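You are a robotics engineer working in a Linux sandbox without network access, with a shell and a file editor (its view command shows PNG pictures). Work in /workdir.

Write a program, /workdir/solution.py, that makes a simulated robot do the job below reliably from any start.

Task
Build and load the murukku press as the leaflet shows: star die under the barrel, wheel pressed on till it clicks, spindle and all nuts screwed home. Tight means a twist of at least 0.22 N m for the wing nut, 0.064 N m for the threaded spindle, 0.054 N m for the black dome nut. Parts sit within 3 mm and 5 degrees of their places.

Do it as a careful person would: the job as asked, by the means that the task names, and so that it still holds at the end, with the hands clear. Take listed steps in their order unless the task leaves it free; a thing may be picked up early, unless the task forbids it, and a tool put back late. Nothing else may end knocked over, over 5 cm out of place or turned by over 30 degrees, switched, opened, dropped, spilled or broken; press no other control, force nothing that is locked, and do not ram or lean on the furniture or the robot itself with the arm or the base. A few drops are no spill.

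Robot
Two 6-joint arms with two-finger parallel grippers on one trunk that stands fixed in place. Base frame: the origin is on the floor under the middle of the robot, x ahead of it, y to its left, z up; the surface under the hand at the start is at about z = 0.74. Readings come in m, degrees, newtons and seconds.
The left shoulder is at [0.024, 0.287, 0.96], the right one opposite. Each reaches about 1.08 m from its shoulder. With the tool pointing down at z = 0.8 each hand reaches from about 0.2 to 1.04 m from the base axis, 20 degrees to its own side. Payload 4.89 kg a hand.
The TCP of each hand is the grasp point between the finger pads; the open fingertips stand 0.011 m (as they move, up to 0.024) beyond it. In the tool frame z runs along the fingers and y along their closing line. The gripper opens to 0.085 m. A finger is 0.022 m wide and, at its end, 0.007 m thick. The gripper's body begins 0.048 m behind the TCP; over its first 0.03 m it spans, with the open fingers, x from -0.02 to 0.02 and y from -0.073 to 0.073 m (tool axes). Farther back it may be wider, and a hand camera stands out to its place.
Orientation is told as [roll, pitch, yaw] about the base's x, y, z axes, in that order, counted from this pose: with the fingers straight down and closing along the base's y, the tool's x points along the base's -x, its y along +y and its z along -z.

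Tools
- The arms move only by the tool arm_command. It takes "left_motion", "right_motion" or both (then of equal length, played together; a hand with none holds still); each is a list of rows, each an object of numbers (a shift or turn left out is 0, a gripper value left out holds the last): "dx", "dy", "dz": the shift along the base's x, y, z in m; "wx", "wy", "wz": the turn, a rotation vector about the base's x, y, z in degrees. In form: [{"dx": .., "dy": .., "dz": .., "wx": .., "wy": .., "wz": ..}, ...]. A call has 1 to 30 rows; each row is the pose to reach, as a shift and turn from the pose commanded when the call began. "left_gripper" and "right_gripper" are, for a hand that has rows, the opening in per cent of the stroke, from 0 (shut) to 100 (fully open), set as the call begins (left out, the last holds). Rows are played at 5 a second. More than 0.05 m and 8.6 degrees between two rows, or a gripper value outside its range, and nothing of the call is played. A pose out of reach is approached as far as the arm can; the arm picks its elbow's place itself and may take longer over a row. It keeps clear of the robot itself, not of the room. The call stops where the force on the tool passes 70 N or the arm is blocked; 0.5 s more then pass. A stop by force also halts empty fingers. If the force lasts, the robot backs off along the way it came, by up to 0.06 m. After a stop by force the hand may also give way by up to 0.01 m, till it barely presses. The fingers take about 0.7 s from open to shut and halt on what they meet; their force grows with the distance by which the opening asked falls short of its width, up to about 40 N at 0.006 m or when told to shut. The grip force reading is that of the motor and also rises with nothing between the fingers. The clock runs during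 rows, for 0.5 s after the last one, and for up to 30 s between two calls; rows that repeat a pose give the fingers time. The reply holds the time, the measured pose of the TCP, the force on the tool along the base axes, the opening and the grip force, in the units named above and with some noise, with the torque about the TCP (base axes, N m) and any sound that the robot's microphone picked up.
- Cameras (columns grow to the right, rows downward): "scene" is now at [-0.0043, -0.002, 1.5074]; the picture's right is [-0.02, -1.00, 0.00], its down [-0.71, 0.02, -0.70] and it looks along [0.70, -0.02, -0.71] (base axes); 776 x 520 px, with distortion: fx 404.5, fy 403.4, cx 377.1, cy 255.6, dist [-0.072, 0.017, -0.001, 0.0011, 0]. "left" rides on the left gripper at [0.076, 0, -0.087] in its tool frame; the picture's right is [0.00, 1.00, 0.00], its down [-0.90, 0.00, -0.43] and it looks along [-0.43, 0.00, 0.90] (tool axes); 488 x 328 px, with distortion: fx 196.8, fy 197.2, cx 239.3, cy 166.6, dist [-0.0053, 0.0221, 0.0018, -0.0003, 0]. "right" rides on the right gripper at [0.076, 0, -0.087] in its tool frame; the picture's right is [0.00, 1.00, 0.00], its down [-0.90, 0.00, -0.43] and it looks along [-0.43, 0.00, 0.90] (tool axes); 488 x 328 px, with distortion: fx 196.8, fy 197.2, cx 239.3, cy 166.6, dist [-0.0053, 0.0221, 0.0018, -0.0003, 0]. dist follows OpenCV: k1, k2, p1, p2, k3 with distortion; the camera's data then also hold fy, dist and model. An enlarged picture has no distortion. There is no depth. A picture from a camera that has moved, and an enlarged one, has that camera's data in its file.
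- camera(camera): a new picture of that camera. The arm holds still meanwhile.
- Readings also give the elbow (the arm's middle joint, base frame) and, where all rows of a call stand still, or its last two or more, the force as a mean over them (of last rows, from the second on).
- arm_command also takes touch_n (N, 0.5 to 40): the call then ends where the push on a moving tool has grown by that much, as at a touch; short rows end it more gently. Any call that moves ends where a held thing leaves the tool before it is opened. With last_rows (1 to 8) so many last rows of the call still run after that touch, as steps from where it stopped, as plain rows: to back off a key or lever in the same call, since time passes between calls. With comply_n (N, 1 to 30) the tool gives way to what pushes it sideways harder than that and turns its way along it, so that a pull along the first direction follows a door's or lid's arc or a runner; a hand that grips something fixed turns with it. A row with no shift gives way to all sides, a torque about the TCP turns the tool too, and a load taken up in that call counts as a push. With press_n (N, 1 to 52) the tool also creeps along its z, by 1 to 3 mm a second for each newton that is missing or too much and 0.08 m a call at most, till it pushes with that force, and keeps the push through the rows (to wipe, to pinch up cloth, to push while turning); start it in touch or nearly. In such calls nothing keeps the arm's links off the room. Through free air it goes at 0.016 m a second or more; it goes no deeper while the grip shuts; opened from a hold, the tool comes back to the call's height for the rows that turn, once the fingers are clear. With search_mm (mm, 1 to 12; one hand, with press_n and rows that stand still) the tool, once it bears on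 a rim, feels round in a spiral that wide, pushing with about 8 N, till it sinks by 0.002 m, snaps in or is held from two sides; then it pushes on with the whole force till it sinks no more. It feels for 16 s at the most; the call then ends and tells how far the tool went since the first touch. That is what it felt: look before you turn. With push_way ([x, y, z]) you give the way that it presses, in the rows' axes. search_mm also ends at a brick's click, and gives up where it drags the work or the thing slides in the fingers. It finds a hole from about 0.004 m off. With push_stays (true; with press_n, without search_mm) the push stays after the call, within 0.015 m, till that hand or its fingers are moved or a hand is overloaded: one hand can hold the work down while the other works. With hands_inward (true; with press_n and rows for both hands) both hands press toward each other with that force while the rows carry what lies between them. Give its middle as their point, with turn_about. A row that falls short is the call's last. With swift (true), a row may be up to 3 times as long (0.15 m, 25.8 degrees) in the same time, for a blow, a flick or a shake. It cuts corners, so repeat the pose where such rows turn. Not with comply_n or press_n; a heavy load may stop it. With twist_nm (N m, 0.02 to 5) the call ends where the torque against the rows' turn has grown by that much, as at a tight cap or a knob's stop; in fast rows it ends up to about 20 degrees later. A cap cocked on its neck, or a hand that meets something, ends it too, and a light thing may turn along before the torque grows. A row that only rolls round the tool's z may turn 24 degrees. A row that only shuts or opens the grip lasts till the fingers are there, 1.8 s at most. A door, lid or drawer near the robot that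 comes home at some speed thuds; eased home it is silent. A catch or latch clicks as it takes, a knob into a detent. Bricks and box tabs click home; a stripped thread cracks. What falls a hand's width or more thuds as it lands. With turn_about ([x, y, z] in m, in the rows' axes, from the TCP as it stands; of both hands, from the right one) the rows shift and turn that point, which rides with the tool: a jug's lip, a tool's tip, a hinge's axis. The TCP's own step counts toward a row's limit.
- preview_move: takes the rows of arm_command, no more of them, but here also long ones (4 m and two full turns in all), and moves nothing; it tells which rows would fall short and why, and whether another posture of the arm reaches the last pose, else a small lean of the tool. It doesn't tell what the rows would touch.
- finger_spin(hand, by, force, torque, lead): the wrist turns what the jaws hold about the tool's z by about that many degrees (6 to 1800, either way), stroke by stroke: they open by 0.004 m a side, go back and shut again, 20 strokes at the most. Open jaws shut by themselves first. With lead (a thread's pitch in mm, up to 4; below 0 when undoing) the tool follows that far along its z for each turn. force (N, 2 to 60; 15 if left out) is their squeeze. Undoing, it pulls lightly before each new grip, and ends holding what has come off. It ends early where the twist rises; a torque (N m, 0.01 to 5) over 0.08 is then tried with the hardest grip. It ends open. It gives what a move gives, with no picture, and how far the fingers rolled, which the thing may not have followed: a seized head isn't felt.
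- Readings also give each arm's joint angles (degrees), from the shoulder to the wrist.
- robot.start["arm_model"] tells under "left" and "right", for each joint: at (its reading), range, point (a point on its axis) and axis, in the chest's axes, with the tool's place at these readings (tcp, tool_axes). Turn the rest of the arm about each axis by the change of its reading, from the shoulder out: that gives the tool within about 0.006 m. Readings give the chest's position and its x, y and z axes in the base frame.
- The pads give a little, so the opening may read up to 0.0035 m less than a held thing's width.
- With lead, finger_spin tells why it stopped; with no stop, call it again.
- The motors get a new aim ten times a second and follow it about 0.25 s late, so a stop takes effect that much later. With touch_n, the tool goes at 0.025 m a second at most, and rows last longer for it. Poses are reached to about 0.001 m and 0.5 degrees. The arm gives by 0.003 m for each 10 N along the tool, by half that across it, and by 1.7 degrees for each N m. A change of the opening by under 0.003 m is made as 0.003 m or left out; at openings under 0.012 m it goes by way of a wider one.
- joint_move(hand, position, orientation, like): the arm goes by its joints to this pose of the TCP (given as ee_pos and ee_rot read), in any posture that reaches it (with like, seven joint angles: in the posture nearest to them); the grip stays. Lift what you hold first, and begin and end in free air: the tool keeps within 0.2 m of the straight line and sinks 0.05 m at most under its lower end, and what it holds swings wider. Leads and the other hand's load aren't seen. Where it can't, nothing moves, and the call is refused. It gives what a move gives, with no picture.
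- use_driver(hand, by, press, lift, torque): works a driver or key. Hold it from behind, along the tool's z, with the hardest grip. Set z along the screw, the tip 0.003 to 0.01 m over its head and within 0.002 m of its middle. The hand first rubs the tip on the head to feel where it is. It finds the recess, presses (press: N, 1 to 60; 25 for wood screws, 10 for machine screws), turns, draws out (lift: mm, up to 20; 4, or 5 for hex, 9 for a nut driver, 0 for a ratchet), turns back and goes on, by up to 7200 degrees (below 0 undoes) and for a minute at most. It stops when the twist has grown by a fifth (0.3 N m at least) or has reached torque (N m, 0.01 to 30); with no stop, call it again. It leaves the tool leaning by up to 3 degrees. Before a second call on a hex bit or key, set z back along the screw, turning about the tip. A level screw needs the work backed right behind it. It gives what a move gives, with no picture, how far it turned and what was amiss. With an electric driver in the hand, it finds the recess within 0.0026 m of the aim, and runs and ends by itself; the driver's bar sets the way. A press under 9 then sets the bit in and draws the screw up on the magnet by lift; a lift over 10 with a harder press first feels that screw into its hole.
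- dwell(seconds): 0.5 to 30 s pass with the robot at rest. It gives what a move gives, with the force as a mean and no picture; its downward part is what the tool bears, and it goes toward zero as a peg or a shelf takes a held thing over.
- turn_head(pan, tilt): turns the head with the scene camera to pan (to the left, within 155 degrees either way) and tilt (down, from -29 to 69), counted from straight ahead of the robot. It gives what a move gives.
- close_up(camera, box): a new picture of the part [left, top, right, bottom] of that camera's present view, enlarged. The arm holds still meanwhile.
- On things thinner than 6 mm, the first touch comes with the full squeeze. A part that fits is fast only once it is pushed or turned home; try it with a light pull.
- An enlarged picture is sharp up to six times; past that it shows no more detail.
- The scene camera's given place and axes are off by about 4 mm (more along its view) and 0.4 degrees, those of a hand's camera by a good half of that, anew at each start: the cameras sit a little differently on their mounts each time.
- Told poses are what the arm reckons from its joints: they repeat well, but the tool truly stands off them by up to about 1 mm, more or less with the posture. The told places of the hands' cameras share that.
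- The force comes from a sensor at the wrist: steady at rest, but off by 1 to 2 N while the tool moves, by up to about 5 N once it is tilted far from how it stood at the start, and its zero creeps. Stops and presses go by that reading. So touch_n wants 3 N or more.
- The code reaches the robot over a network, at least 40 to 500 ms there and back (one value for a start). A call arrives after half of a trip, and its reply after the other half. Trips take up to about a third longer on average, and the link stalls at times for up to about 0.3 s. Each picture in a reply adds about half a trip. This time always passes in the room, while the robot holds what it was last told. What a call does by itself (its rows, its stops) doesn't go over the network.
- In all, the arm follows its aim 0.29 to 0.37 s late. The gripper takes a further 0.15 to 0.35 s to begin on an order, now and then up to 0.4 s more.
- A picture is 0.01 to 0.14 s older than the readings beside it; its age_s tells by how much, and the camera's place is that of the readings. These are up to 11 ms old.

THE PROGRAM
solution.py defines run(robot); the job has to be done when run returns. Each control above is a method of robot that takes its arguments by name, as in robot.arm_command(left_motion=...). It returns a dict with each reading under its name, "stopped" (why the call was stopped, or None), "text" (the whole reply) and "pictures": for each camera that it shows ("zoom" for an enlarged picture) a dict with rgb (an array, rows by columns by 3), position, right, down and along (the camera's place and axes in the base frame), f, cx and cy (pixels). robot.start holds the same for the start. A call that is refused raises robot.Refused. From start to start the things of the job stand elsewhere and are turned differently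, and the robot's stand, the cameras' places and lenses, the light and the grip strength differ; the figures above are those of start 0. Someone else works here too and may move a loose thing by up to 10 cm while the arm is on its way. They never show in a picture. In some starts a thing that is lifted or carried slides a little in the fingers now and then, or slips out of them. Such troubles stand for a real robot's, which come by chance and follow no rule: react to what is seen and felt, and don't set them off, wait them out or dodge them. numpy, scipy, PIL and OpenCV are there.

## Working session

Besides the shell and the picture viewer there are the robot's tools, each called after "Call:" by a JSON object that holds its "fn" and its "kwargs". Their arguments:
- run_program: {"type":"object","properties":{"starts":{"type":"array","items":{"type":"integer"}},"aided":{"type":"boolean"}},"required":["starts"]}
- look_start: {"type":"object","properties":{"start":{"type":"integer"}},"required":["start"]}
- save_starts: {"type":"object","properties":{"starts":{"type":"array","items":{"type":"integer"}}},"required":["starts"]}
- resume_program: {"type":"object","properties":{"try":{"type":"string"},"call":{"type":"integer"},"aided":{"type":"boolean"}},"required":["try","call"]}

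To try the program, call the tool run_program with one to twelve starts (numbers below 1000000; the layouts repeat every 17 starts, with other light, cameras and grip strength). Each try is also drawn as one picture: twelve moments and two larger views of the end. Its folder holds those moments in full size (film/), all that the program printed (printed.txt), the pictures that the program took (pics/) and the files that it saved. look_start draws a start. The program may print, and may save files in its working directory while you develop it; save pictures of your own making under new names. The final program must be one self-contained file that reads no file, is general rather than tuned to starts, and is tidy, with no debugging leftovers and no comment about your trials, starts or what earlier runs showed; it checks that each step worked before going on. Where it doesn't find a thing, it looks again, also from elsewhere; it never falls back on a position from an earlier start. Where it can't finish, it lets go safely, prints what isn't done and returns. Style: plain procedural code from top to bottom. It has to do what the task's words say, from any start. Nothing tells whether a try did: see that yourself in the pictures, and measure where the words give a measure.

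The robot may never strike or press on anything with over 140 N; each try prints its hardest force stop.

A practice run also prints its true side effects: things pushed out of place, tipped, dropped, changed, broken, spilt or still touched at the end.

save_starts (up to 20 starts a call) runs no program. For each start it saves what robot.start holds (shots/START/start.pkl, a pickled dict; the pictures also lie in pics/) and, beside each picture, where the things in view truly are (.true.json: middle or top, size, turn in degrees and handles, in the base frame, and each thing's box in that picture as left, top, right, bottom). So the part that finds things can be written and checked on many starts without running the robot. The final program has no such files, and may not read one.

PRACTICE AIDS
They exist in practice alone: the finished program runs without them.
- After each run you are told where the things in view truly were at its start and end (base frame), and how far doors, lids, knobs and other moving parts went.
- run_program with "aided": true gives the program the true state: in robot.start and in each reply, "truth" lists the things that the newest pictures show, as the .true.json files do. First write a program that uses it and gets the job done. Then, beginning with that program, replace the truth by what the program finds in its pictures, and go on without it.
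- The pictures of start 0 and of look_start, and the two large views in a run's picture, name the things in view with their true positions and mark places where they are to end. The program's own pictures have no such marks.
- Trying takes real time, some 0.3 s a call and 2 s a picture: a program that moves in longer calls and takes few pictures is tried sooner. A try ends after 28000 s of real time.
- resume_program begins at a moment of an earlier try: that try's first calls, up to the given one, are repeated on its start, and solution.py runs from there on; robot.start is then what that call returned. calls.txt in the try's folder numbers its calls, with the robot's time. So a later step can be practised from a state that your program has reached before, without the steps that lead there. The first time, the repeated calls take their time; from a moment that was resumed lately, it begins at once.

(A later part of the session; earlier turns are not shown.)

```bash
cd /workdir; cat src/a_geom.py src/b_shapes.py src/c_parts.py
```

```text
import itertools
from types import SimpleNamespace

import cv2
import numpy as np
from numpy.linalg import inv as inverse
from scipy.spatial import ConvexHull, cKDTree
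from scipy.spatial.transform import Rotation

# ---------------------------------------------------------------- frames

MM = 0.001
X, Y, Z = np.eye(3)
HANDS = ("left", "right")
DOWN = np.diag([-1.0, 1.0, -1.0, 1.0])
MIRROR = np.diag([1.0, -1.0, 1.0, 1.0])


def shift(x=0.0, y=0.0, z=0.0):
    T = np.eye(4)
    T[:3, 3] = x, y, z
    return T


def turn(axis, degrees=1.0):
    T = np.eye(4)
    T[:3, :3] = cv2.Rodrigues(np.radians(degrees) * np.asarray(axis, float))[0]
    return T


def apply(T, points):
    return np.asarray(points) @ T[:3, :3].T + T[:3, 3]


def unit(v):
    return v / np.maximum(np.linalg.norm(v, axis=-1, keepdims=True), 1e-12)


def angle(a, b):
    return np.degrees(np.arctan2(np.linalg.norm(np.cross(a, b)), np.dot(a, b)))


def heading(v):
    return np.degrees(np.arctan2(v[1], v[0]))


def wrap(degrees, period=360):
    return (degrees + period / 2) % period - period / 2


def turn_between(A, B):
    """The rotation vector, in degrees, that turns frame A into frame B."""
    return Rotation.from_matrix(B[:3, :3] @ A[:3, :3].T).as_rotvec(degrees=True)


def turned_about(T, point, axis, degrees=1.0):
    return shift(*point) @ turn(axis, degrees) @ shift(*-np.asarray(point)) @ T


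def moved_to(T, point):
    return shift(*(np.asarray(point) - T[:3, 3])) @ T


def aligned(T, old, new):
    """T, turned about its origin by the least turn that takes direction old to new."""
    axis = np.cross(old, new)
    if np.linalg.norm(axis) < 1e-9:
        axis = np.cross(old, [0.6, 0.48, 0.64])
    return turned_about(T, T[:3, 3], unit(axis), angle(old, new))


# ---------------------------------------------------------------- arms

SHOULDER = np.array([0.06, -0.42, 0.96])
UPPER_ARM, FOREARM, WRIST_SIDE, WRIST_AHEAD, TOOL_LENGTH = 0.425, 0.392, 0.134, 0.1, 0.242
JOINT_LOW = np.array([-100, -60, 9, -30, 15, -171])
JOINT_HIGH = np.array([100, 108, 158, 240, 165, 171])


def sided(hand, T):
    """The left arm is the right one's mirror image."""
    return MIRROR @ T @ MIRROR if hand == "left" else T


def arm_frames(hand, q):
    """Frames at shoulder, elbow, first wrist joint, wrist centre and TCP."""
    shoulder = shift(*SHOULDER) @ turn(Z, q[0]) @ turn(Y, q[1])
    elbow = shoulder @ shift(z=UPPER_ARM) @ turn(Y, q[2])
    wrist = elbow @ shift(z=FOREARM) @ turn(Y, -q[3])
    centre = wrist @ shift(WRIST_AHEAD, WRIST_SIDE) @ turn(X, 90 - q[4])
    tcp = centre @ turn(Z, -q[5]) @ DOWN @ shift(z=TOOL_LENGTH)
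    return [sided(hand, T) for T in (shoulder, elbow, wrist, centre, tcp)]


def joints_for(hand, tool, leeway=0):
    """Joint angles for a tool pose with the elbow up, or None if it is out of reach."""
    T = sided(hand, tool)
    w = T[:3, 3] - TOOL_LENGTH * T[:3, 2] - SHOULDER
    radius = np.hypot(w[0], w[1])
    if radius < 0.25:
        return None
    q1 = heading(w) - np.degrees(np.arcsin(WRIST_SIDE / radius))
    plane = turn(Z, -q1)[:3, :3]
    w, R = plane @ w, plane @ T[:3, :3]
    pitch = np.arctan2(-R[0, 2], -R[2, 2])
    ahead, up = w[0] - WRIST_AHEAD * np.cos(pitch), w[2] + WRIST_AHEAD * np.sin(pitch)
    cosine = (ahead ** 2 + up ** 2 - UPPER_ARM ** 2 - FOREARM ** 2) / (2 * UPPER_ARM * FOREARM)
    if abs(cosine) > 1:
        return None
    q3 = np.arccos(cosine)
    q2 = np.arctan2(ahead, up) - np.arctan2(FOREARM * np.sin(q3), UPPER_ARM + FOREARM * cosine)
    rest = turn(Y, -np.degrees(pitch))[:3, :3] @ R @ DOWN[:3, :3]
    q5 = np.pi / 2 - np.arctan2(-rest[1, 2], rest[2, 2])
    q6 = np.arctan2(rest[0, 1], rest[0, 0])
    q = np.r_[q1, np.degrees([q2, q3, q2 + q3 - pitch, q5, q6])]
    return q if np.all(q > JOINT_LOW - leeway) and np.all(q < JOINT_HIGH + leeway) else None


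# ---------------------------------------------------------------- shapes (given in mm)

def circle(radius, z, count, x=0.0, y=0.0):
    a = np.linspace(0, 2 * np.pi, count, endpoint=False)
    return np.c_[x + radius * np.cos(a), y + radius * np.sin(a), np.full(count, z)]


def ring(inner, outer, low, high, x=0.0, y=0.0, top=None):
    """A tube along z; top is its outer radius at the upper end if it tapers."""
    top = outer if top is None else top
    rims = {(outer, low), (top, high), (inner, low), (inner, high)}
    return {"ring": MM * np.array([x, y, inner, outer, top, low, high]),
            "circles": [MM * np.array([x, y, r, z]) for r, z in sorted(rims) if r > 0], "lines": [], "bore": MM * inner,
            "loops": [MM * circle(r, z, 12 + 2 * int(outer), x, y) for r, z in ((outer, low), (top, high))]}


def prism(outline, low, high, pose=np.eye(4), corners=True):
    """A convex outline, counter-clockwise, raised from low to high."""
    under, over = (MM * np.c_[outline, np.full(len(outline), z)] for z in (low, high))
    normals = np.r_[unit(np.cross(np.roll(under, -1, 0) - under, Z)), [-Z, Z]] @ pose[:3, :3].T
    under, over = apply(pose, under), apply(pose, over)
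    lines = [(loop[i - 1], loop[i]) for loop in (under, over) for i in range(len(loop))]
    return {"normals": normals, "offsets": np.sum(normals * np.r_[under, under[:1], over[:1]], 1),
            "circles": [], "lines": lines + (list(zip(under, over)) if corners else []), "bore": 0,
            "loops": [under, over]}


def box(x0, x1, y0, y1, z0, z1, pose=np.eye(4)):
    return prism([(x0, y0), (x1, y0), (x1, y1), (x0, y1)], z0, z1, pose)


def rounded(x, y, radius):
    """The outline of a rectangle with round corners."""
    arcs = np.radians([90 * corner + a for corner in range(4) for a in (0, 30, 60, 90)])
    signs = np.repeat([(1, 1), (-1, 1), (-1, -1), (1, -1)], 4, 0)
    return signs * (x - radius, y - radius) + radius * np.c_[np.cos(arcs), np.sin(arcs)]


def unseen(solid):
    """The solid as an obstacle only, with no edges to look for."""
    return {key: value for key, value in solid.items() if key != "ring"} | {"circles": [], "lines": []}


def marks(circles=(), lines=()):
    """Edges on a face: circles as (x, y, radius, z), lines as pairs of points."""
    return {"circles": [MM * np.array(c) for c in circles], "lines": [MM * np.array(ends) for ends in lines]}


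def smooth(shape):
    """A convex shape with rounded edges, of which only the outline shows."""
    return [solid | {"smooth": True} for solid in shape]


def between(a, b, step):
    """Points from a to b; both may be lists of points."""
    return np.linspace(a, b, int(np.max(np.linalg.norm(b - a, axis=-1)) / step) + 2)


def surface(shape, step):
    """Points all over the outside of the shape."""
    points = []
    for solid in shape:
        if "loops" in solid:
            loops = np.array(solid["loops"])
            sides = [between(loops[:, i - 1], loops[:, i], step)[1:] for i in range(loops.shape[1])]
            under, over = np.concatenate(sides).swapaxes(0, 1)
            points += [between(under, over, step)] + [
                between(loop, loop.mean(0) + solid["bore"] * unit(loop - loop.mean(0)), step) for loop in (under, over)]
    points = np.concatenate([patch.reshape(-1, 3) for patch in points])
    return points[np.unique(np.round(points / (0.8 * step)), axis=0, return_index=True)[1]]


def hidden(shape, points, eye):
    """Which of the points the shape hides from the eye."""
    ray = eye - points
    ray[np.abs(ray) < 1e-9] = 1e-9
    out = np.zeros(len(points), bool)
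    skin = 0.15 * MM
    for solid in shape:
        if "ring" in solid:
            x, y, inner, outer, top, low, high = solid["ring"]
            ends = (np.array([[low + skin], [high - skin]]) - points[:, 2]) / ray[:, 2]
            flat = points[:, :2] - (x, y)
            a, b, c = np.sum(ray[:, :2] ** 2, 1), np.sum(flat * ray[:, :2], 1), np.sum(flat ** 2, 1)
            wall, bore = (np.sqrt(np.maximum(b * b - a * (c - r * r), 0))
                          for r in (min(outer, top) - skin, inner + skin))
            enter = np.maximum(np.maximum(ends.min(0), (-b - wall) / a), 0)
            leave = np.minimum(ends.max(0), (-b + wall) / a)
            out |= (enter < leave) & ~((inner > 0) & (enter >= (-b - bore) / a) & (leave <= (-b + bore) / a))
        elif "normals" in solid:
            slope = ray @ solid["normals"].T + 1e-12
            cross = (solid["offsets"] - skin - points @ solid["normals"].T) / slope
            enter = np.maximum(np.where(slope < 0, cross, 0).max(1), 0)
            out |= enter < np.where(slope > 0, cross, 1).min(1)
    return out


def limbs(solid, eye):
    """The two straight outlines of a ring as the eye sees it."""
    x, y, _, outer, top, low, high = solid["ring"]
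    to_eye = eye - (x, y, low)
    facing = (outer + (top - outer) * to_eye[2] / (high - low)) / max(np.hypot(*to_eye[:2]), 1e-9)
    angles = np.arctan2(to_eye[1], to_eye[0]) + np.arccos(np.clip(facing, -1, 1)) * np.array([-1, 1])
    return [[(x + r * np.cos(a), y + r * np.sin(a), z) for r, z in ((outer, low), (top, high))]
            for a in angles if abs(facing) < 0.95]


def edge_points(shape, eye, step):
    """Points and directions along the edges and outlines of the shape that the eye sees."""
    points, ways = [], []
    for solid in shape:
        for x, y, radius, z in solid["circles"]:
            points.append(circle(radius, z, int(2 * np.pi * radius / step) + 1, x, y))
            ways.append(np.cross(Z, points[-1] - (x, y, z)) / radius)
        for a, b in np.array(solid["lines"] + (limbs(solid, eye) if "ring" in solid else [])):
            count = int(np.linalg.norm(b - a) / step + 0.6)
            points.append(a + np.outer((np.arange(count) + 0.5) / max(count, 1), b - a))
            ways.append(np.tile(unit(b - a), (count, 1)))
    points, ways = np.concatenate(points), np.concatenate(ways)
    seen = ~hidden(shape, points, eye)
    return points[seen], ways[seen]


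# ---------------------------------------------------------------- the kit (mm; origin under the base's middle)

SIDES = (1, -1)
STUD_Y, SIDE_RING_Y, PLATE_TOP, DECK_TOP, STUD_TOP = 58, 115.5, 7.9, 52, 160.2
BASE = [box(-55.3, 55.3, -150.7, 150.7, 0, PLATE_TOP), box(-36, 36, -72, 72, 41.5, DECK_TOP),
        box(-36, 36, 54, 72, PLATE_TOP, 41.5), box(-36, 36, -72, -54, PLATE_TOP, 41.5),
        box(50.4, 56.4, -39.5, 39.5, PLATE_TOP, 18.8), ring(29.65, 33, DECK_TOP, 55.7),
        marks([(0, 0, 20.6, DECK_TOP)]),
        *[ring(29, 32.8, PLATE_TOP, 11, y=side * SIDE_RING_Y) for side in SIDES],
        *[ring(0, 3.8, DECK_TOP, STUD_TOP, y=side * STUD_Y) for side in SIDES]]

BOARD_LOW, BOARD_HIGH, BOARD_THICKNESS = MM * np.array([-228, -427]), MM * np.array([105, 427]), 12 * MM
AREA_LOW, AREA_HIGH = MM * np.array([-250, -540]), MM * np.array([260, 540])
TABLE_HEIGHT = 0.74
TUBE_TOP, TUBE_AT = 29, (60, -365)
TUBE = [ring(6.3, 13, 0, TUBE_TOP)]
HOLDERS = [ring(6.3, 13, 0, TUBE_TOP, *TUBE_AT),
           *[ring(0, 3, 0, 8, x, y) for x, y in ((-104, -198), (-104, -272), (-180, -268))],
           *[ring(0, 6, 0, 10, -20, y) for y in (-210, -265)], *[ring(0, 3, 0, 20, 60, y) for y in (-210, -265)],
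           *[box(-62, -18, y - 4, y + 4, 0, 10) for y in (257, 333)]]
LEAFLET, LEAFLET_ROOM = [box(0, 1, -214, 214, 0, 306)], [box(-10, 10, -250, 250, -15, 325)]

DIE = [ring(25.7, 27.95, 1.3, 12), ring(0, 25, 1.3, 3)]
WING = [(7.5, 2.6), (15.9, 7.1), (18.25, 16.6), (17.1, 18.9), (12.8, 19.7), (10.6, 18.9), (7, 12)]
PAN_RIM = np.c_[rounded(49.7, 51.6, 9), np.full(16, 12.6)]


def kind(shape, colour, grips, count=1, spin=0, rests=(0, 90, 180), homes=(), fill=0.9, ridged=False, give=0, clear=0.45,
         either_way=False):
    """A kind of part, standing on its origin as it does in the press.

    A grip is (point between the pads, width, how far the fingertips reach past it, closing directions).
    spin is the turn after which the part looks the same (0: round), rests are the tilts it can lie at,
    and homes the places of its holders on the board."""
    cloud, sparse = (np.r_[points, points[points[:, 2] < points[:, 2].min() + 1e-6] * (0.95, 0.95, 0)]
                     for points in (surface(shape, 2 * MM), surface(shape, 4 * MM)))
    hull = ConvexHull(np.concatenate([loop for solid in shape for loop in solid.get("loops", ())] + [cloud[cloud[:, 2] == 0]]))
    return SimpleNamespace(shape=shape, colour=colour, grips=grips, count=count, spin=spin, rests=rests, homes=homes,
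                           lying=next((tilt for tilt in rests if 80 < tilt < 120), None),
                           fill=fill, ridged=ridged, clear=clear, either_way=either_way, give=give * MM, cloud=cloud, faces=hull.equations,
                           sparse=np.r_[sparse, hull.points[hull.vertices]],
                           middle=(cloud.min(0) + cloud.max(0)) / 2, radius=np.ptp(cloud, axis=0).max() / 2)


ALL_ROUND = range(0, 360, 15)
KINDS = {
    "catch pan": kind([marks(lines=list(zip(PAN_RIM, np.roll(PAN_RIM, 1, 0)))), box(-58, -50.2, -16, 16, 9.6, 30),
                       unseen(prism(rounded(49, 51, 9), 0, 12))], "steel",
                      [((-54, 0, 23), 8, 7.5, (90, 270))], spin=360, rests=(0,)),
    "steel die": kind(DIE, "steel", [((0, 0, 9), 56, 4, ALL_ROUND)], count=2, rests=(0,)),
    "star die": kind(DIE, "brass", [((0, 0, 9), 56, 4, ALL_ROUND)], rests=(0,), fill=0.7),
    "barrel": kind([ring(22.2, 24.55, 1.2, 62), ring(21.45, 23.35, 0, 61.4)], "brass",
                   [((0, 0, z), 49, 10, ALL_ROUND) for z in (50, 36, 20)], rests=(0, 90), fill=0.6),
    "dough": kind(smooth([ring(0, 17.4, 0, 2.8, top=19.5), ring(0, 19.5, 2.8, 33.2),
                          ring(0, 19.5, 33.2, 36, top=17.4)]), "dough", [((0, 0, 26), 39, 7, ALL_ROUND)],
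                  rests=(0, 90), fill=0.75, give=6.5, clear=0.4, either_way=True),
    "piston": kind([ring(0, 21.2, 1.5, 10), ring(0, 9, 10, 36)], "steel", [((0, 0, 31), 18, 4.5, ALL_ROUND)],
                   rests=(0, 115, 180)),
    "sleeve": kind([ring(4.5, 7.95, 0.8, 84)], "steel", [((0, 0, z), 16, 9, ALL_ROUND) for z in (72, 52)], count=2,
                   rests=(0, 90), homes=[(60, -210, 0), (60, -265, 0)], fill=0.5, either_way=True),
    "bridge": kind([box(-15, 15, -72.8, 72.8, 0, 12), ring(6.1, 13.5, 12, 22),
                    marks([(0, side * STUD_Y, 4.3, 12) for side in SIDES])], "green",
                   [((0, 0, 7), 30, 5, (90, 270)), ((0, 0, 18), 27, 4, ALL_ROUND)], spin=180, rests=(0,),
                   homes=[(-40, 295, 10)]),
    "washer": kind([ring(4.8, 9.95, 0.4, 2.4)], "steel", [((0, 0, 1.2), 20, bite, ALL_ROUND) for bite in (3, -0.7)],
                   count=2, rests=(0,),
                   homes=[(-20, -210, 10), (-20, -265, 10)], either_way=True),
    "wing nut": kind([ring(4.4, 8.3, 0, 12), *[prism(WING, -1.7, 1.7, turn(Z, a) @ turn(X, 90), False)
                                               for a in (0, 180)]], "brass",
                     [((0, 0, 6), 16.5, 3.5, (0, 180)), ((0, 0, 15.5), 36.5, 4.5, (90, 270))], count=2, spin=180,
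                     fill=0.55),
    "spindle": kind([ring(0, 4.3, 1.2, 59), ring(0, 12.4, 59, 71.5), ring(0, 4.2, 71.5, 89), ring(0, 2.5, 89, 97),
                     unseen(ring(0, 5, 1.2, 59))], "steel", [((0, 0, 65.3), 25.5, 5, ALL_ROUND)],
                    rests=(69, 76, 83, 90, 97, 104), fill=0.75, ridged=True, clear=0.3),
    "wheel": kind([ring(30.8, 38.9, 1.3, 8), ring(5.1, 11, 1.3, 18),
                   *[box(10, 32, -4.1, 4.1, 2.4, 7, turn(Z, a)) for a in (0, 120, 240)]], "red",
                  [((0, 0, 13.5), 22, 3.5, ALL_ROUND)], spin=120, rests=(0, 165), fill=0.55),
    "dome nut": kind([ring(0, 10.9, 0.6, 12.6), ring(0, 10.9, 12.6, 17.1, top=7), marks([(0, 0, 4.5, 0.6)])], "black",
                     [((0, 0, 7.5), 22, 4.5, ALL_ROUND)], fill=0.45),
}


# ---------------------------------------------------------------- the gripper (mm, tool frame)

STROKE = 85.3 * MM
CAMERA = shift(0.0755, 0, -0.0874) @ turn(Y, -25.48) @ turn(Z, 90)
PAD_EDGES = [marks(lines=[line for s in SIDES for line in (
    ((11, s * 43.85, -26.4), (11, s * 43.85, 5)), ((11, s * 48.94, -26.4), (11, s * 48.94, 5)),
    ((11, s * 43.85, -26.4), (11, s * 48.94, -26.4)), ((-11, s * 42.48, -20.4), (-11, s * 42.48, 5)),
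    ((-5, s * 42.48, 11), (5, s * 42.48, 11)), ((10.04, s * 43.85, 8.85), (10.04, s * 48.94, 8.85)))])]
FINGER = [prism(rounded(11, 18.75, 5.5) - (0, 18.75), -6.4, 0, turn(X, 90)), box(-8, 8, 0, 12.5, -45, -6.5),
          box(-14, 14, -2, 33, -62, -44)]
BODY = [box(-20, 20, -76, 76, -95, -48), ring(0, 38, -170, -95), box(-56, -32, -15, 15, -125, -82),
        box(62, 98, -15, 15, -118, -81), box(35, 70, -15, 15, -128, -100)]
FINGER_POINTS = np.r_[surface(FINGER[:2], 3.5 * MM), surface(FINGER[2:], 7 * MM)]
BODY_POINTS = surface(BODY, 12 * MM)


def fingertip(width):
    """How far the fingertips stand beyond the TCP at this opening."""
    return MM * (np.sqrt(57.15 ** 2 - (width / MM / 2 - 4.9) ** 2) - 31.9)


def finger_frames(width):
    return [turn(Z, a) @ shift(0, width / 2, fingertip(width)) for a in (0, 180)]
```

```bash
cd /workdir; cat src/d_fit.py src/e_find.py
```

```text
# ---------------------------------------------------------------- fitting shapes to pictures

def make_view(picture, lens=np.eye(4), blocks=()):
    """A picture with its camera frame; blocks are (shape, pose) pairs that stand in the way."""
    eye = np.eye(4)
    axes = np.array([picture[k] for k in ("right", "down", "along")]).T
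    eye[:3, :3], eye[:3, 3] = Rotation.from_matrix(axes).as_matrix(), picture["position"]
    rgb = np.asarray(picture["rgb"])
    return {"rgb": rgb, "tone": np.log(cv2.GaussianBlur(rgb.astype(np.float32), (0, 0), 0.8) + 20),
            "eye": eye @ lens, "f": picture["f"], "centre": np.array([picture["cx"], picture["cy"]]),
            "blocks": list(blocks)}


def project(view, points):
    local = apply(inverse(view["eye"]), points)
    return view["centre"] + view["f"] * local[..., :2] / np.maximum(local[..., 2:], 1e-3)


def rays(view, pixels):
    flat = (np.asarray(pixels, float) - view["centre"]) / view["f"]
    return unit(np.concatenate([flat, np.ones_like(flat[..., :1])], -1)) @ view["eye"][:3, :3].T


def at_height(view, pixels, z):
    way = rays(view, pixels)
    return view["eye"][:3, 3] + way * (z - view["eye"][2, 3]) / way[..., 2:]


def sample(image, pixels):
    pixels = pixels.astype(np.float32)
    return cv2.remap(image, pixels[..., 0], pixels[..., 1], cv2.INTER_LINEAR, borderMode=cv2.BORDER_REPLICATE)


def pixel_size(view, point):
    return np.linalg.norm(point - view["eye"][:3, 3]) / view["f"]


def outline_in(view, shape, pose, spacing):
    """The shape's visible edge points (in its own frame), their pixels and the pixels' normals."""
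    eye = view["eye"][:3, 3]
    points, ways = edge_points(shape, apply(inverse(pose), eye), spacing * pixel_size(view, pose[:3, 3]))
    world = apply(pose, points)
    pixels = project(view, world)
    along = unit(project(view, apply(pose, points + 1e-4 * ways)) - pixels)
    keep = np.all((pixels > 3) & (pixels < np.array(view["rgb"].shape[1::-1]) - 4), 1)
    if "smooth" in shape[0] and keep.any():
        rim = ConvexHull(pixels, qhull_options="QJ").equations
        keep &= np.max(pixels @ rim[:, :2].T + rim[:, 2], 1) > -0.5
    for other, place in view["blocks"]:
        keep &= ~hidden(other, apply(inverse(place), world), apply(inverse(place), eye))
    return points[keep], pixels[keep], along[keep, ::-1] * (1, -1)


def nearest_edges(view, pixels, normals, reach):
    """For each pixel, the distance along its normal to the likeliest edge, and how clear that is."""
    steps = np.arange(-np.ceil(reach) - 2, np.ceil(reach) + 2.1, 0.5)
    line = pixels[:, None] + steps[:, None] * normals[:, None]
    side = normals[:, None, ::-1] * (1, -1)
    tone = sum(sample(view["tone"], line + k * side) for k in (-2, 0, 2)) / 3
    slope = np.linalg.norm(tone[:, 2:] - tone[:, :-2], axis=2)
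    before, here, after = slope[:, :-2], slope[:, 1:-1], slope[:, 2:]
    where = steps[2:-2] + 0.25 * (before - after) / np.minimum(before - 2 * here + after, -1e-6)
    clear = here ** 2 / (here ** 2 + 0.06 ** 2) * (here >= before) * (here > after)
    best = np.argmax(clear * np.exp(-np.minimum(0.5 * (where / (0.6 * reach)) ** 2, 30)), 1)
    rows = np.arange(len(pixels))
    return np.clip(where[rows, best], -2 * reach, 2 * reach), clear[rows, best]


def nudge(x):
    """A small shift (mm) and turn (degrees) as a frame."""
    return shift(*MM * x[:3]) @ turn(x[3:6])


def refine(scenes, spread, reaches=(8, 6, 4, 3, 2, 2), spacing=6):
    """Fits the parameters x, expected within spread of zero, so that the (view, shape, pose) triples
    of scenes(x) lie on the pictures' edges. Gives x and the share of the edges found in each view."""
    spread = np.asarray(spread, float)
    x = np.zeros(len(spread))
    for reach in reaches:
        A, b, shares = np.diag(1 / spread ** 2), -x / spread ** 2, []
        varied = [scenes(x + 0.01 * e) for e in np.eye(len(x))]
        for i, (view, shape, pose) in enumerate(scenes(x)):
            points, pixels, normals = outline_in(view, shape, pose, spacing)
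            if len(points) < 8:
                shares.append(0.0)
                continue
            miss, clear = nearest_edges(view, pixels, normals, reach)
            J = np.array([np.sum((project(v[i][0], apply(v[i][2], points)) - pixels) * normals, 1) / 0.01
                          for v in varied]).T
            weight = clear / (1 + (miss / (0.5 * reach)) ** 2) ** 2 * spacing / (6 * reach ** 2)
            A += J.T @ (J * weight[:, None])
            b += J.T @ (weight * miss)
            shares.append(float(np.mean(clear * np.exp(-0.5 * (miss / 1.5) ** 2))))
        x = x + np.linalg.solve(A, b)
    return x, np.array(shares)


def fit_pose(views, shape, guess, spread, frame=None, reaches=(8, 6, 4, 3, 2, 2)):
    """The shape's pose near the guess; spread is the doubt along and about the axes of the frame
    (given on the shape), else of the room. The shape may swell a little, so that its size in a
    picture doesn't count for too much."""
    points = edge_points(shape, Z, 5 * MM)[0]
    middle, size = points.mean(0), np.ptp(points, axis=0).max()
    at = shift(*apply(guess, middle)) if frame is None else guess @ frame
    rest = inverse(at) @ guess

    def scenes(x):
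        swell = shift(*middle) @ np.diag([1 + x[6] * MM / size] * 3 + [1]) @ shift(*-middle)
        return [(view, shape, at @ nudge(x) @ rest @ swell) for view in views]

    return at @ nudge(refine(scenes, [*spread, 0.25], reaches)[0]) @ rest


def edge_field(view, scale):
    """The picture's edges, shrunk by scale, as two channels: cosine and sine of twice their angle."""
    tone = cv2.resize(view["tone"], None, fx=1 / scale, fy=1 / scale, interpolation=cv2.INTER_AREA)
    gx, gy = (cv2.Sobel(tone, cv2.CV_32F, *order, scale=0.25) for order in ((1, 0), (0, 1)))
    xx, yy, xy = np.sum(gx * gx, 2), np.sum(gy * gy, 2), np.sum(gx * gy, 2)
    return cv2.GaussianBlur(np.dstack([xx - yy, 2 * xy]) / (xx + yy + 0.15 ** 2)[..., None], (0, 0), 0.7)


def best_shifts(views, shape, guesses, offsets, grain):
    """For each guess, the offset at which its edges agree best with the pictures: (score, pose), best first."""
    scores = np.zeros((len(guesses), len(offsets)))
    for view in views:
        scale = max(grain / pixel_size(view, guesses[0][:3, 3]), 1.0)
        span = int(1.3 * np.linalg.norm(offsets, axis=1).max() / grain) + 1
        field = np.pad(edge_field(view, scale), ((span + 1,) * 2, (span + 1,) * 2, (0, 0)))
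        windows = np.lib.stride_tricks.sliding_window_view(field, (2 * span + 1,) * 2, (0, 1))
        for score, guess in zip(scores, guesses):
            points, pixels, n = outline_in(view, shape, guess, 2.5 * scale)
            if len(points):
                middle = apply(guess, points.mean(0))
                moves = np.round((project(view, middle + offsets) - project(view, middle)) / scale).astype(int)
                across, down = span + np.clip(moves, -span, span).T
                u, v = ((pixels + 0.5) / scale + 1).astype(int).T
                wanted = np.c_[n[:, 0] ** 2 - n[:, 1] ** 2, 2 * n[:, 0] * n[:, 1]].astype(np.float32)
                score += np.einsum("ij,ijkl->kl", wanted, windows[v, u])[down, across] - 0.15 * len(n)
    found = [(score.max(), shift(*offsets[score.argmax()]) @ guess) for score, guess in zip(scores, guesses)]
    return sorted(found, key=lambda pair: -pair[0])


def grid(x, y, z, step):
    """Offsets (given in mm) that fill a box round zero."""
    sides = [step * np.arange(-round(half / step), round(half / step) + 1) for half in (x, y, z)]
    return MM * np.array(list(itertools.product(*sides)))


def agreement(views, shape, pose):
    """The length of edge (mm) that the pictures confirm, less a part of what they don't, and its share."""
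    found = total = 0.0
    for view in views:
        points, pixels, normals = outline_in(view, shape, pose, 4)
        if len(points):
            miss, clear = nearest_edges(view, pixels, normals, 2)
            length = 4 * pixel_size(view, pose[:3, 3]) / MM
            found += length * np.sum(clear * np.exp(-0.5 * (miss / 1.2) ** 2))
            total += length * len(points)
    return found - 0.4 * total, found / max(total, 1e-9)


def locate(views, shape, guesses, offsets, grain=MM, tries=5, spread=(3, 3, 3, 8, 8, 8), frame=None):
    """The pose, out of the guesses shifted by the offsets and refined, that fits best: (pose, score, share)."""
    coarse = min(max(2.5 * grain / pixel_size(views[0], guesses[0][:3, 3]), 3), 12)
    reaches = np.geomspace(coarse, 2, 7)
    starts = []
    for _, guess in best_shifts(views, shape, guesses, offsets, grain):
        if len(starts) < 2 or all(np.linalg.norm(turn_between(guess, other)) > 14 for other in starts):
            starts.append(guess)
        if len(starts) == tries:
            break
    poses = [fit_pose(views, shape, guess, spread, frame, reaches) for guess in starts]
    return max(((pose, *agreement(views, shape, pose)) for pose in poses), key=lambda result: result[1])


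# ---------------------------------------------------------------- finding the parts in pictures

# Colours as log(red / green), log(blue / green) and log(brightness), each relative to the mat's.
COLOURS = {"mat": [(0, 0, 0), (0, 0, -0.35), (0, 0, 0.5)], "wood": [(0.14, -0.57, 0.25), (0.14, -0.55, -0.3)],
           "green": [(-0.66, -0.57, 0.2), (-0.6, -0.55, -0.5)], "red": [(0.8, -0.36, -0.4), (1.1, -0.3, -1.2)],
           "steel": [(-0.15, -0.28, 0.3), (-0.15, -0.28, 1.0)], "black": [(-0.13, -0.22, -0.8), (-0.1, -0.2, -1.5)],
           "brass": [(0.1, -1.1, 0.5), (0.3, -1.05, -0.6), (-0.1, -0.9, 1.1)], "dough": [(0.02, -0.68, 0.85)]}
MAT_HUE = np.array([0.17, 0.25])
LIFT = 35 * MM


def colour_mask(view, colour):
    if "colours" not in view:
        tone = np.log(cv2.GaussianBlur(view["rgb"].astype(np.float32), (0, 0), 1) + 4)
        hues = np.dstack([tone[..., 0] - tone[..., 1], tone[..., 2] - tone[..., 1], tone[..., 1]])
        mat = np.linalg.norm(hues[..., :2] - MAT_HUE, axis=2) < 0.15
        hues -= np.median(hues[mat], 0) if mat.mean() > 0.05 else np.r_[MAT_HUE, np.median(hues[..., 2]) - 0.25]
        far = [np.min([np.sum(((hues - np.float32(tint)) * np.float32((1.4, 1, 0.3))) ** 2, 2) for tint in tints], 0)
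               for tints in COLOURS.values()]
        view["colours"] = np.argmin(far, 0)
    return view["colours"] == list(COLOURS).index(colour)


def in_picture(view, point, border=0.0):
    pixel = project(view, point)
    return bool(np.all(pixel > border) and np.all(pixel < np.array(view["rgb"].shape[1::-1]) - 1 - border))


def covered(view, blocks):
    """The pixels that these (shape, pose) pairs take up."""
    mask = np.zeros(view["rgb"].shape[:2], np.uint8)
    for shape, pose in blocks:
        for solid in shape:
            if "loops" in solid:
                local = apply(inverse(view["eye"]) @ pose, np.concatenate(solid["loops"]))
                if local[:, 2].min() > 0.01:
                    corners = view["centre"] + view["f"] * local[:, :2] / local[:, 2:]
                    cv2.fillConvexPoly(mask, cv2.convexHull(np.round(corners).astype(np.int32)), 1)
    return mask


def disc(view, point, size):
    across = int(size / pixel_size(view, point)) | 1
    return cv2.getStructuringElement(cv2.MORPH_ELLIPSE, (across, across))


def colour_share(views, part, pose):
    """How much of the part's outline is filled with its colour."""
    masks = [(covered(view, [(part.shape, pose)]) > covered(view, view["blocks"]), colour_mask(view, part.colour))
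             for view in views]
    return sum(np.sum(inside & right) for inside, right in masks) / (sum(np.sum(inside) for inside, _ in masks) + 1)


def prepared(views, part, point):
    """Shiny ridges are smoothed over, so that only the outline of a ridged part is left."""
    if not part.ridged:
        return views
    return [view | {"tone": cv2.GaussianBlur(cv2.morphologyEx(view["tone"], cv2.MORPH_CLOSE, disc(view, point, 5 * MM)),
                                             (0, 0), 1)} for view in views]


def on_board(cell, points, border=0.0):
    flat = apply(inverse(cell.base), points)[..., :2]
    return np.all((flat > BOARD_LOW + border) & (flat < BOARD_HIGH - border), -1)


def ground(cell, points):
    return cell.base[2, 3] - BOARD_THICKNESS * ~on_board(cell, points)


def resting(cell, part, point, rotation):
    """The part, so turned, with its middle over the point and its lowest spot on the ground."""
    pose = shift(*point) @ rotation @ shift(*-part.middle)
    points = apply(pose, part.sparse)
    return shift(z=np.max(ground(cell, points) - points[:, 2])) @ pose


def resting_poses(cell, part, point, step):
    """The ways in which the part may lie at this point: flat, or leaning over the board's edge."""
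    outs = [out for out in np.array([X, -X, Y, -Y]) @ cell.base[:3, :3].T
            if on_board(cell, point - part.radius * out) and not on_board(cell, point + 12 * MM * out)]
    poses = []
    for tilt in part.rests:
        for yaw in range(0, 360 if tilt % 180 else part.spin or 1, step):
            rotation = turn(Z, yaw) @ turn(X, tilt)
            poses.append(resting(cell, part, point, rotation))
            for out in outs:
                beyond = next(spot for spot in point + MM * np.outer(range(0, 20, 2), out)
                              if not on_board(cell, spot - 3 * MM * out))
                leaning = [resting(cell, part, beyond, turn(np.cross(Z, out), lean) @ rotation) for lean in range(6, 30, 2)]
                poses.append(min(leaning, key=lambda pose: apply(pose, part.middle)[2]))
    return poses


def tumbled_poses(cell, part, point):
    """The part at this point, turned every way."""
    step = np.clip(np.degrees(3.5 * MM / part.radius), 8, 20)
    return [resting(cell, part, point, turn(Z, yaw) @ turn(X, tilt) @ turn(Z, roll))
            for tilt in np.arange(step / 2, 180, step) for roll in np.arange(0, part.spin or 1, 30)
            for yaw in np.arange(0, 360, step / np.sin(np.radians(tilt)))]


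def settled(cell, part, pose):
    """The pose with the small errors in its height and slope taken out; None unless it lies on level ground."""
    facing = -part.faces[:, :3] @ pose[2, :3]
    foot = part.faces[np.argmax(facing / -(part.faces @ np.r_[part.middle, 1])), :3]
    down, middle = pose[:3, :3] @ foot, apply(pose, part.middle)
    level = resting(cell, part, middle, aligned(moved_to(pose, (0, 0, 0)), down, -Z))
    points = apply(level, part.sparse)
    feet = points[points[:, 2] < points[:, 2].min() + 0.5 * MM]
    near = angle(down, -Z) < 5 and np.linalg.norm(apply(level, part.middle) - middle) < 3 * MM
    return level if near and np.all(feet[:, 2] - ground(cell, feet) < MM) else None


def flipped(part, pose):
    return pose @ turned_about(np.eye(4), part.middle, X, 180)


def blobs(cell, view, colour):
    """Patches of this colour that nothing known explains: (point, area in square mm)."""
    centre = at_height(view, np.array(view["rgb"].shape[1::-1]) / 2, cell.base[2, 3])
    known = view["blocks"] + scenery(cell) + [(LEAFLET_ROOM, cell.leaflet @ shift(-10 * MM))]
    mask = colour_mask(view, colour) > cv2.dilate(covered(view, known), disc(view, centre, 9 * MM))
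    mask = cv2.morphologyEx(mask.astype(np.uint8), cv2.MORPH_CLOSE, disc(view, centre, 4 * MM))
    flat = apply(inverse(cell.base), at_height(view, np.c_[columns, rows], cell.base[2, 3] + 5 * MM))[:, :2]
    mask[rows, columns] = np.all((flat > AREA_LOW) & (flat < AREA_HIGH), 1)
    mask = cv2.morphologyEx(mask, cv2.MORPH_OPEN, disc(view, centre, 3 * MM))
    _, _, stats, middles = cv2.connectedComponentsWithStats(mask)
    points = at_height(view, middles[1:], cell.base[2, 3] + 10 * MM)
    return [(point, area * (pixel_size(view, point) / MM) ** 2) for point, area in zip(points, stats[1:, 4])]


def scenery(cell, without=None):
    """All that is known to stand on the table, as (shape, pose) pairs."""
    return [(BASE, cell.base), (HOLDERS, cell.base), (LEAFLET, cell.leaflet)] + [
        (KINDS[thing.name].shape, thing.pose) for thing in cell.things if thing is not without]


def candidates(cell, views, name):
    """Fits of the part at all the unexplained patches of its colour: (quality, pose), best first."""
    part = KINDS[name]
    size = np.prod(np.sort(np.ptp(part.cloud, axis=0))[1:]) / MM ** 2
    patches = sorted((patch for view in views for patch in blobs(cell, view, part.colour)), key=lambda p: -p[1])
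    tried, found = [], []
    for point, area in patches:
        seeing = [view for view in views if in_picture(view, point, 5)]
        if area < 0.08 * size or not seeing or any(np.linalg.norm(point - other) < 12 * MM for other in tried):
            continue
        tried.append(point)
        doubt = np.clip(max(0.8 * part.radius / MM, 0.6 * np.sqrt(area)), 14, 36)
        pose, _, share = locate(prepared(seeing, part, point), part.shape, resting_poses(cell, part, point, 15),
                                grid(doubt, doubt, 3, 1.5), 1.3 * MM, 3, (3, 3, 1.5, 6, 6, 6))
        found.append((share * min(colour_share(seeing, part, pose) / part.fill, 1), pose))
    return sorted(found, key=lambda pair: -pair[0])


def middle_of(thing):
    return apply(thing.pose, KINDS[thing.name].middle)


def missing(cell, name):
    return KINDS[name].count - sum(thing.name == name for thing in cell.things)


def add_thing(cell, thing):
    """Notes a part if one of its kind is missing, no other is in its place and it wasn't sought there in vain."""
    taken = [middle_of(other) for other in cell.things] + [point for name, point in cell.mistaken if name == thing.name]
    if missing(cell, thing.name) and all(np.linalg.norm(point - middle_of(thing)) > 14 * MM for point in taken):
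        cell.things.append(thing)


def spot_parts(cell, views):
    """Finds the loose parts in the pictures: on their holders, then anywhere. For those that don't show
    clearly, what was known before counts for more than a faint likeness."""
    def loose(name, pose):
        return SimpleNamespace(name=name, pose=pose, fitted=False, placed=False, lift=LIFT)

    before, faint = [thing for thing in cell.things if not thing.fitted], []
    cell.things = [thing for thing in cell.things if thing.fitted]
    for name, part in KINDS.items():
        for home in (cell.base @ shift(*MM * np.array(home)) for home in part.homes):
            seeing = [view for view in views if in_picture(view, apply(home, part.middle), 10)]
            if seeing and missing(cell, name):
                pose, _, share = locate(seeing, part.shape, [home], grid(3, 3, 0, 1), spread=(2, 2, 1, 1, 1, 2))
                if share > 0.45:
                    add_thing(cell, loose(name, pose))
    for name in sorted(KINDS, key=lambda name: -KINDS[name].radius * (0.8 if name == "barrel" else 1)):
        for quality, pose in candidates(cell, views, name) if missing(cell, name) else ():
            if quality > 0.42:
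                add_thing(cell, loose(name, pose))
            elif quality > 0.15:
                faint.append((quality, loose(name, pose)))
    for thing in before + [thing for _, thing in sorted(faint, key=lambda pair: -pair[0])]:
        add_thing(cell, thing)
```

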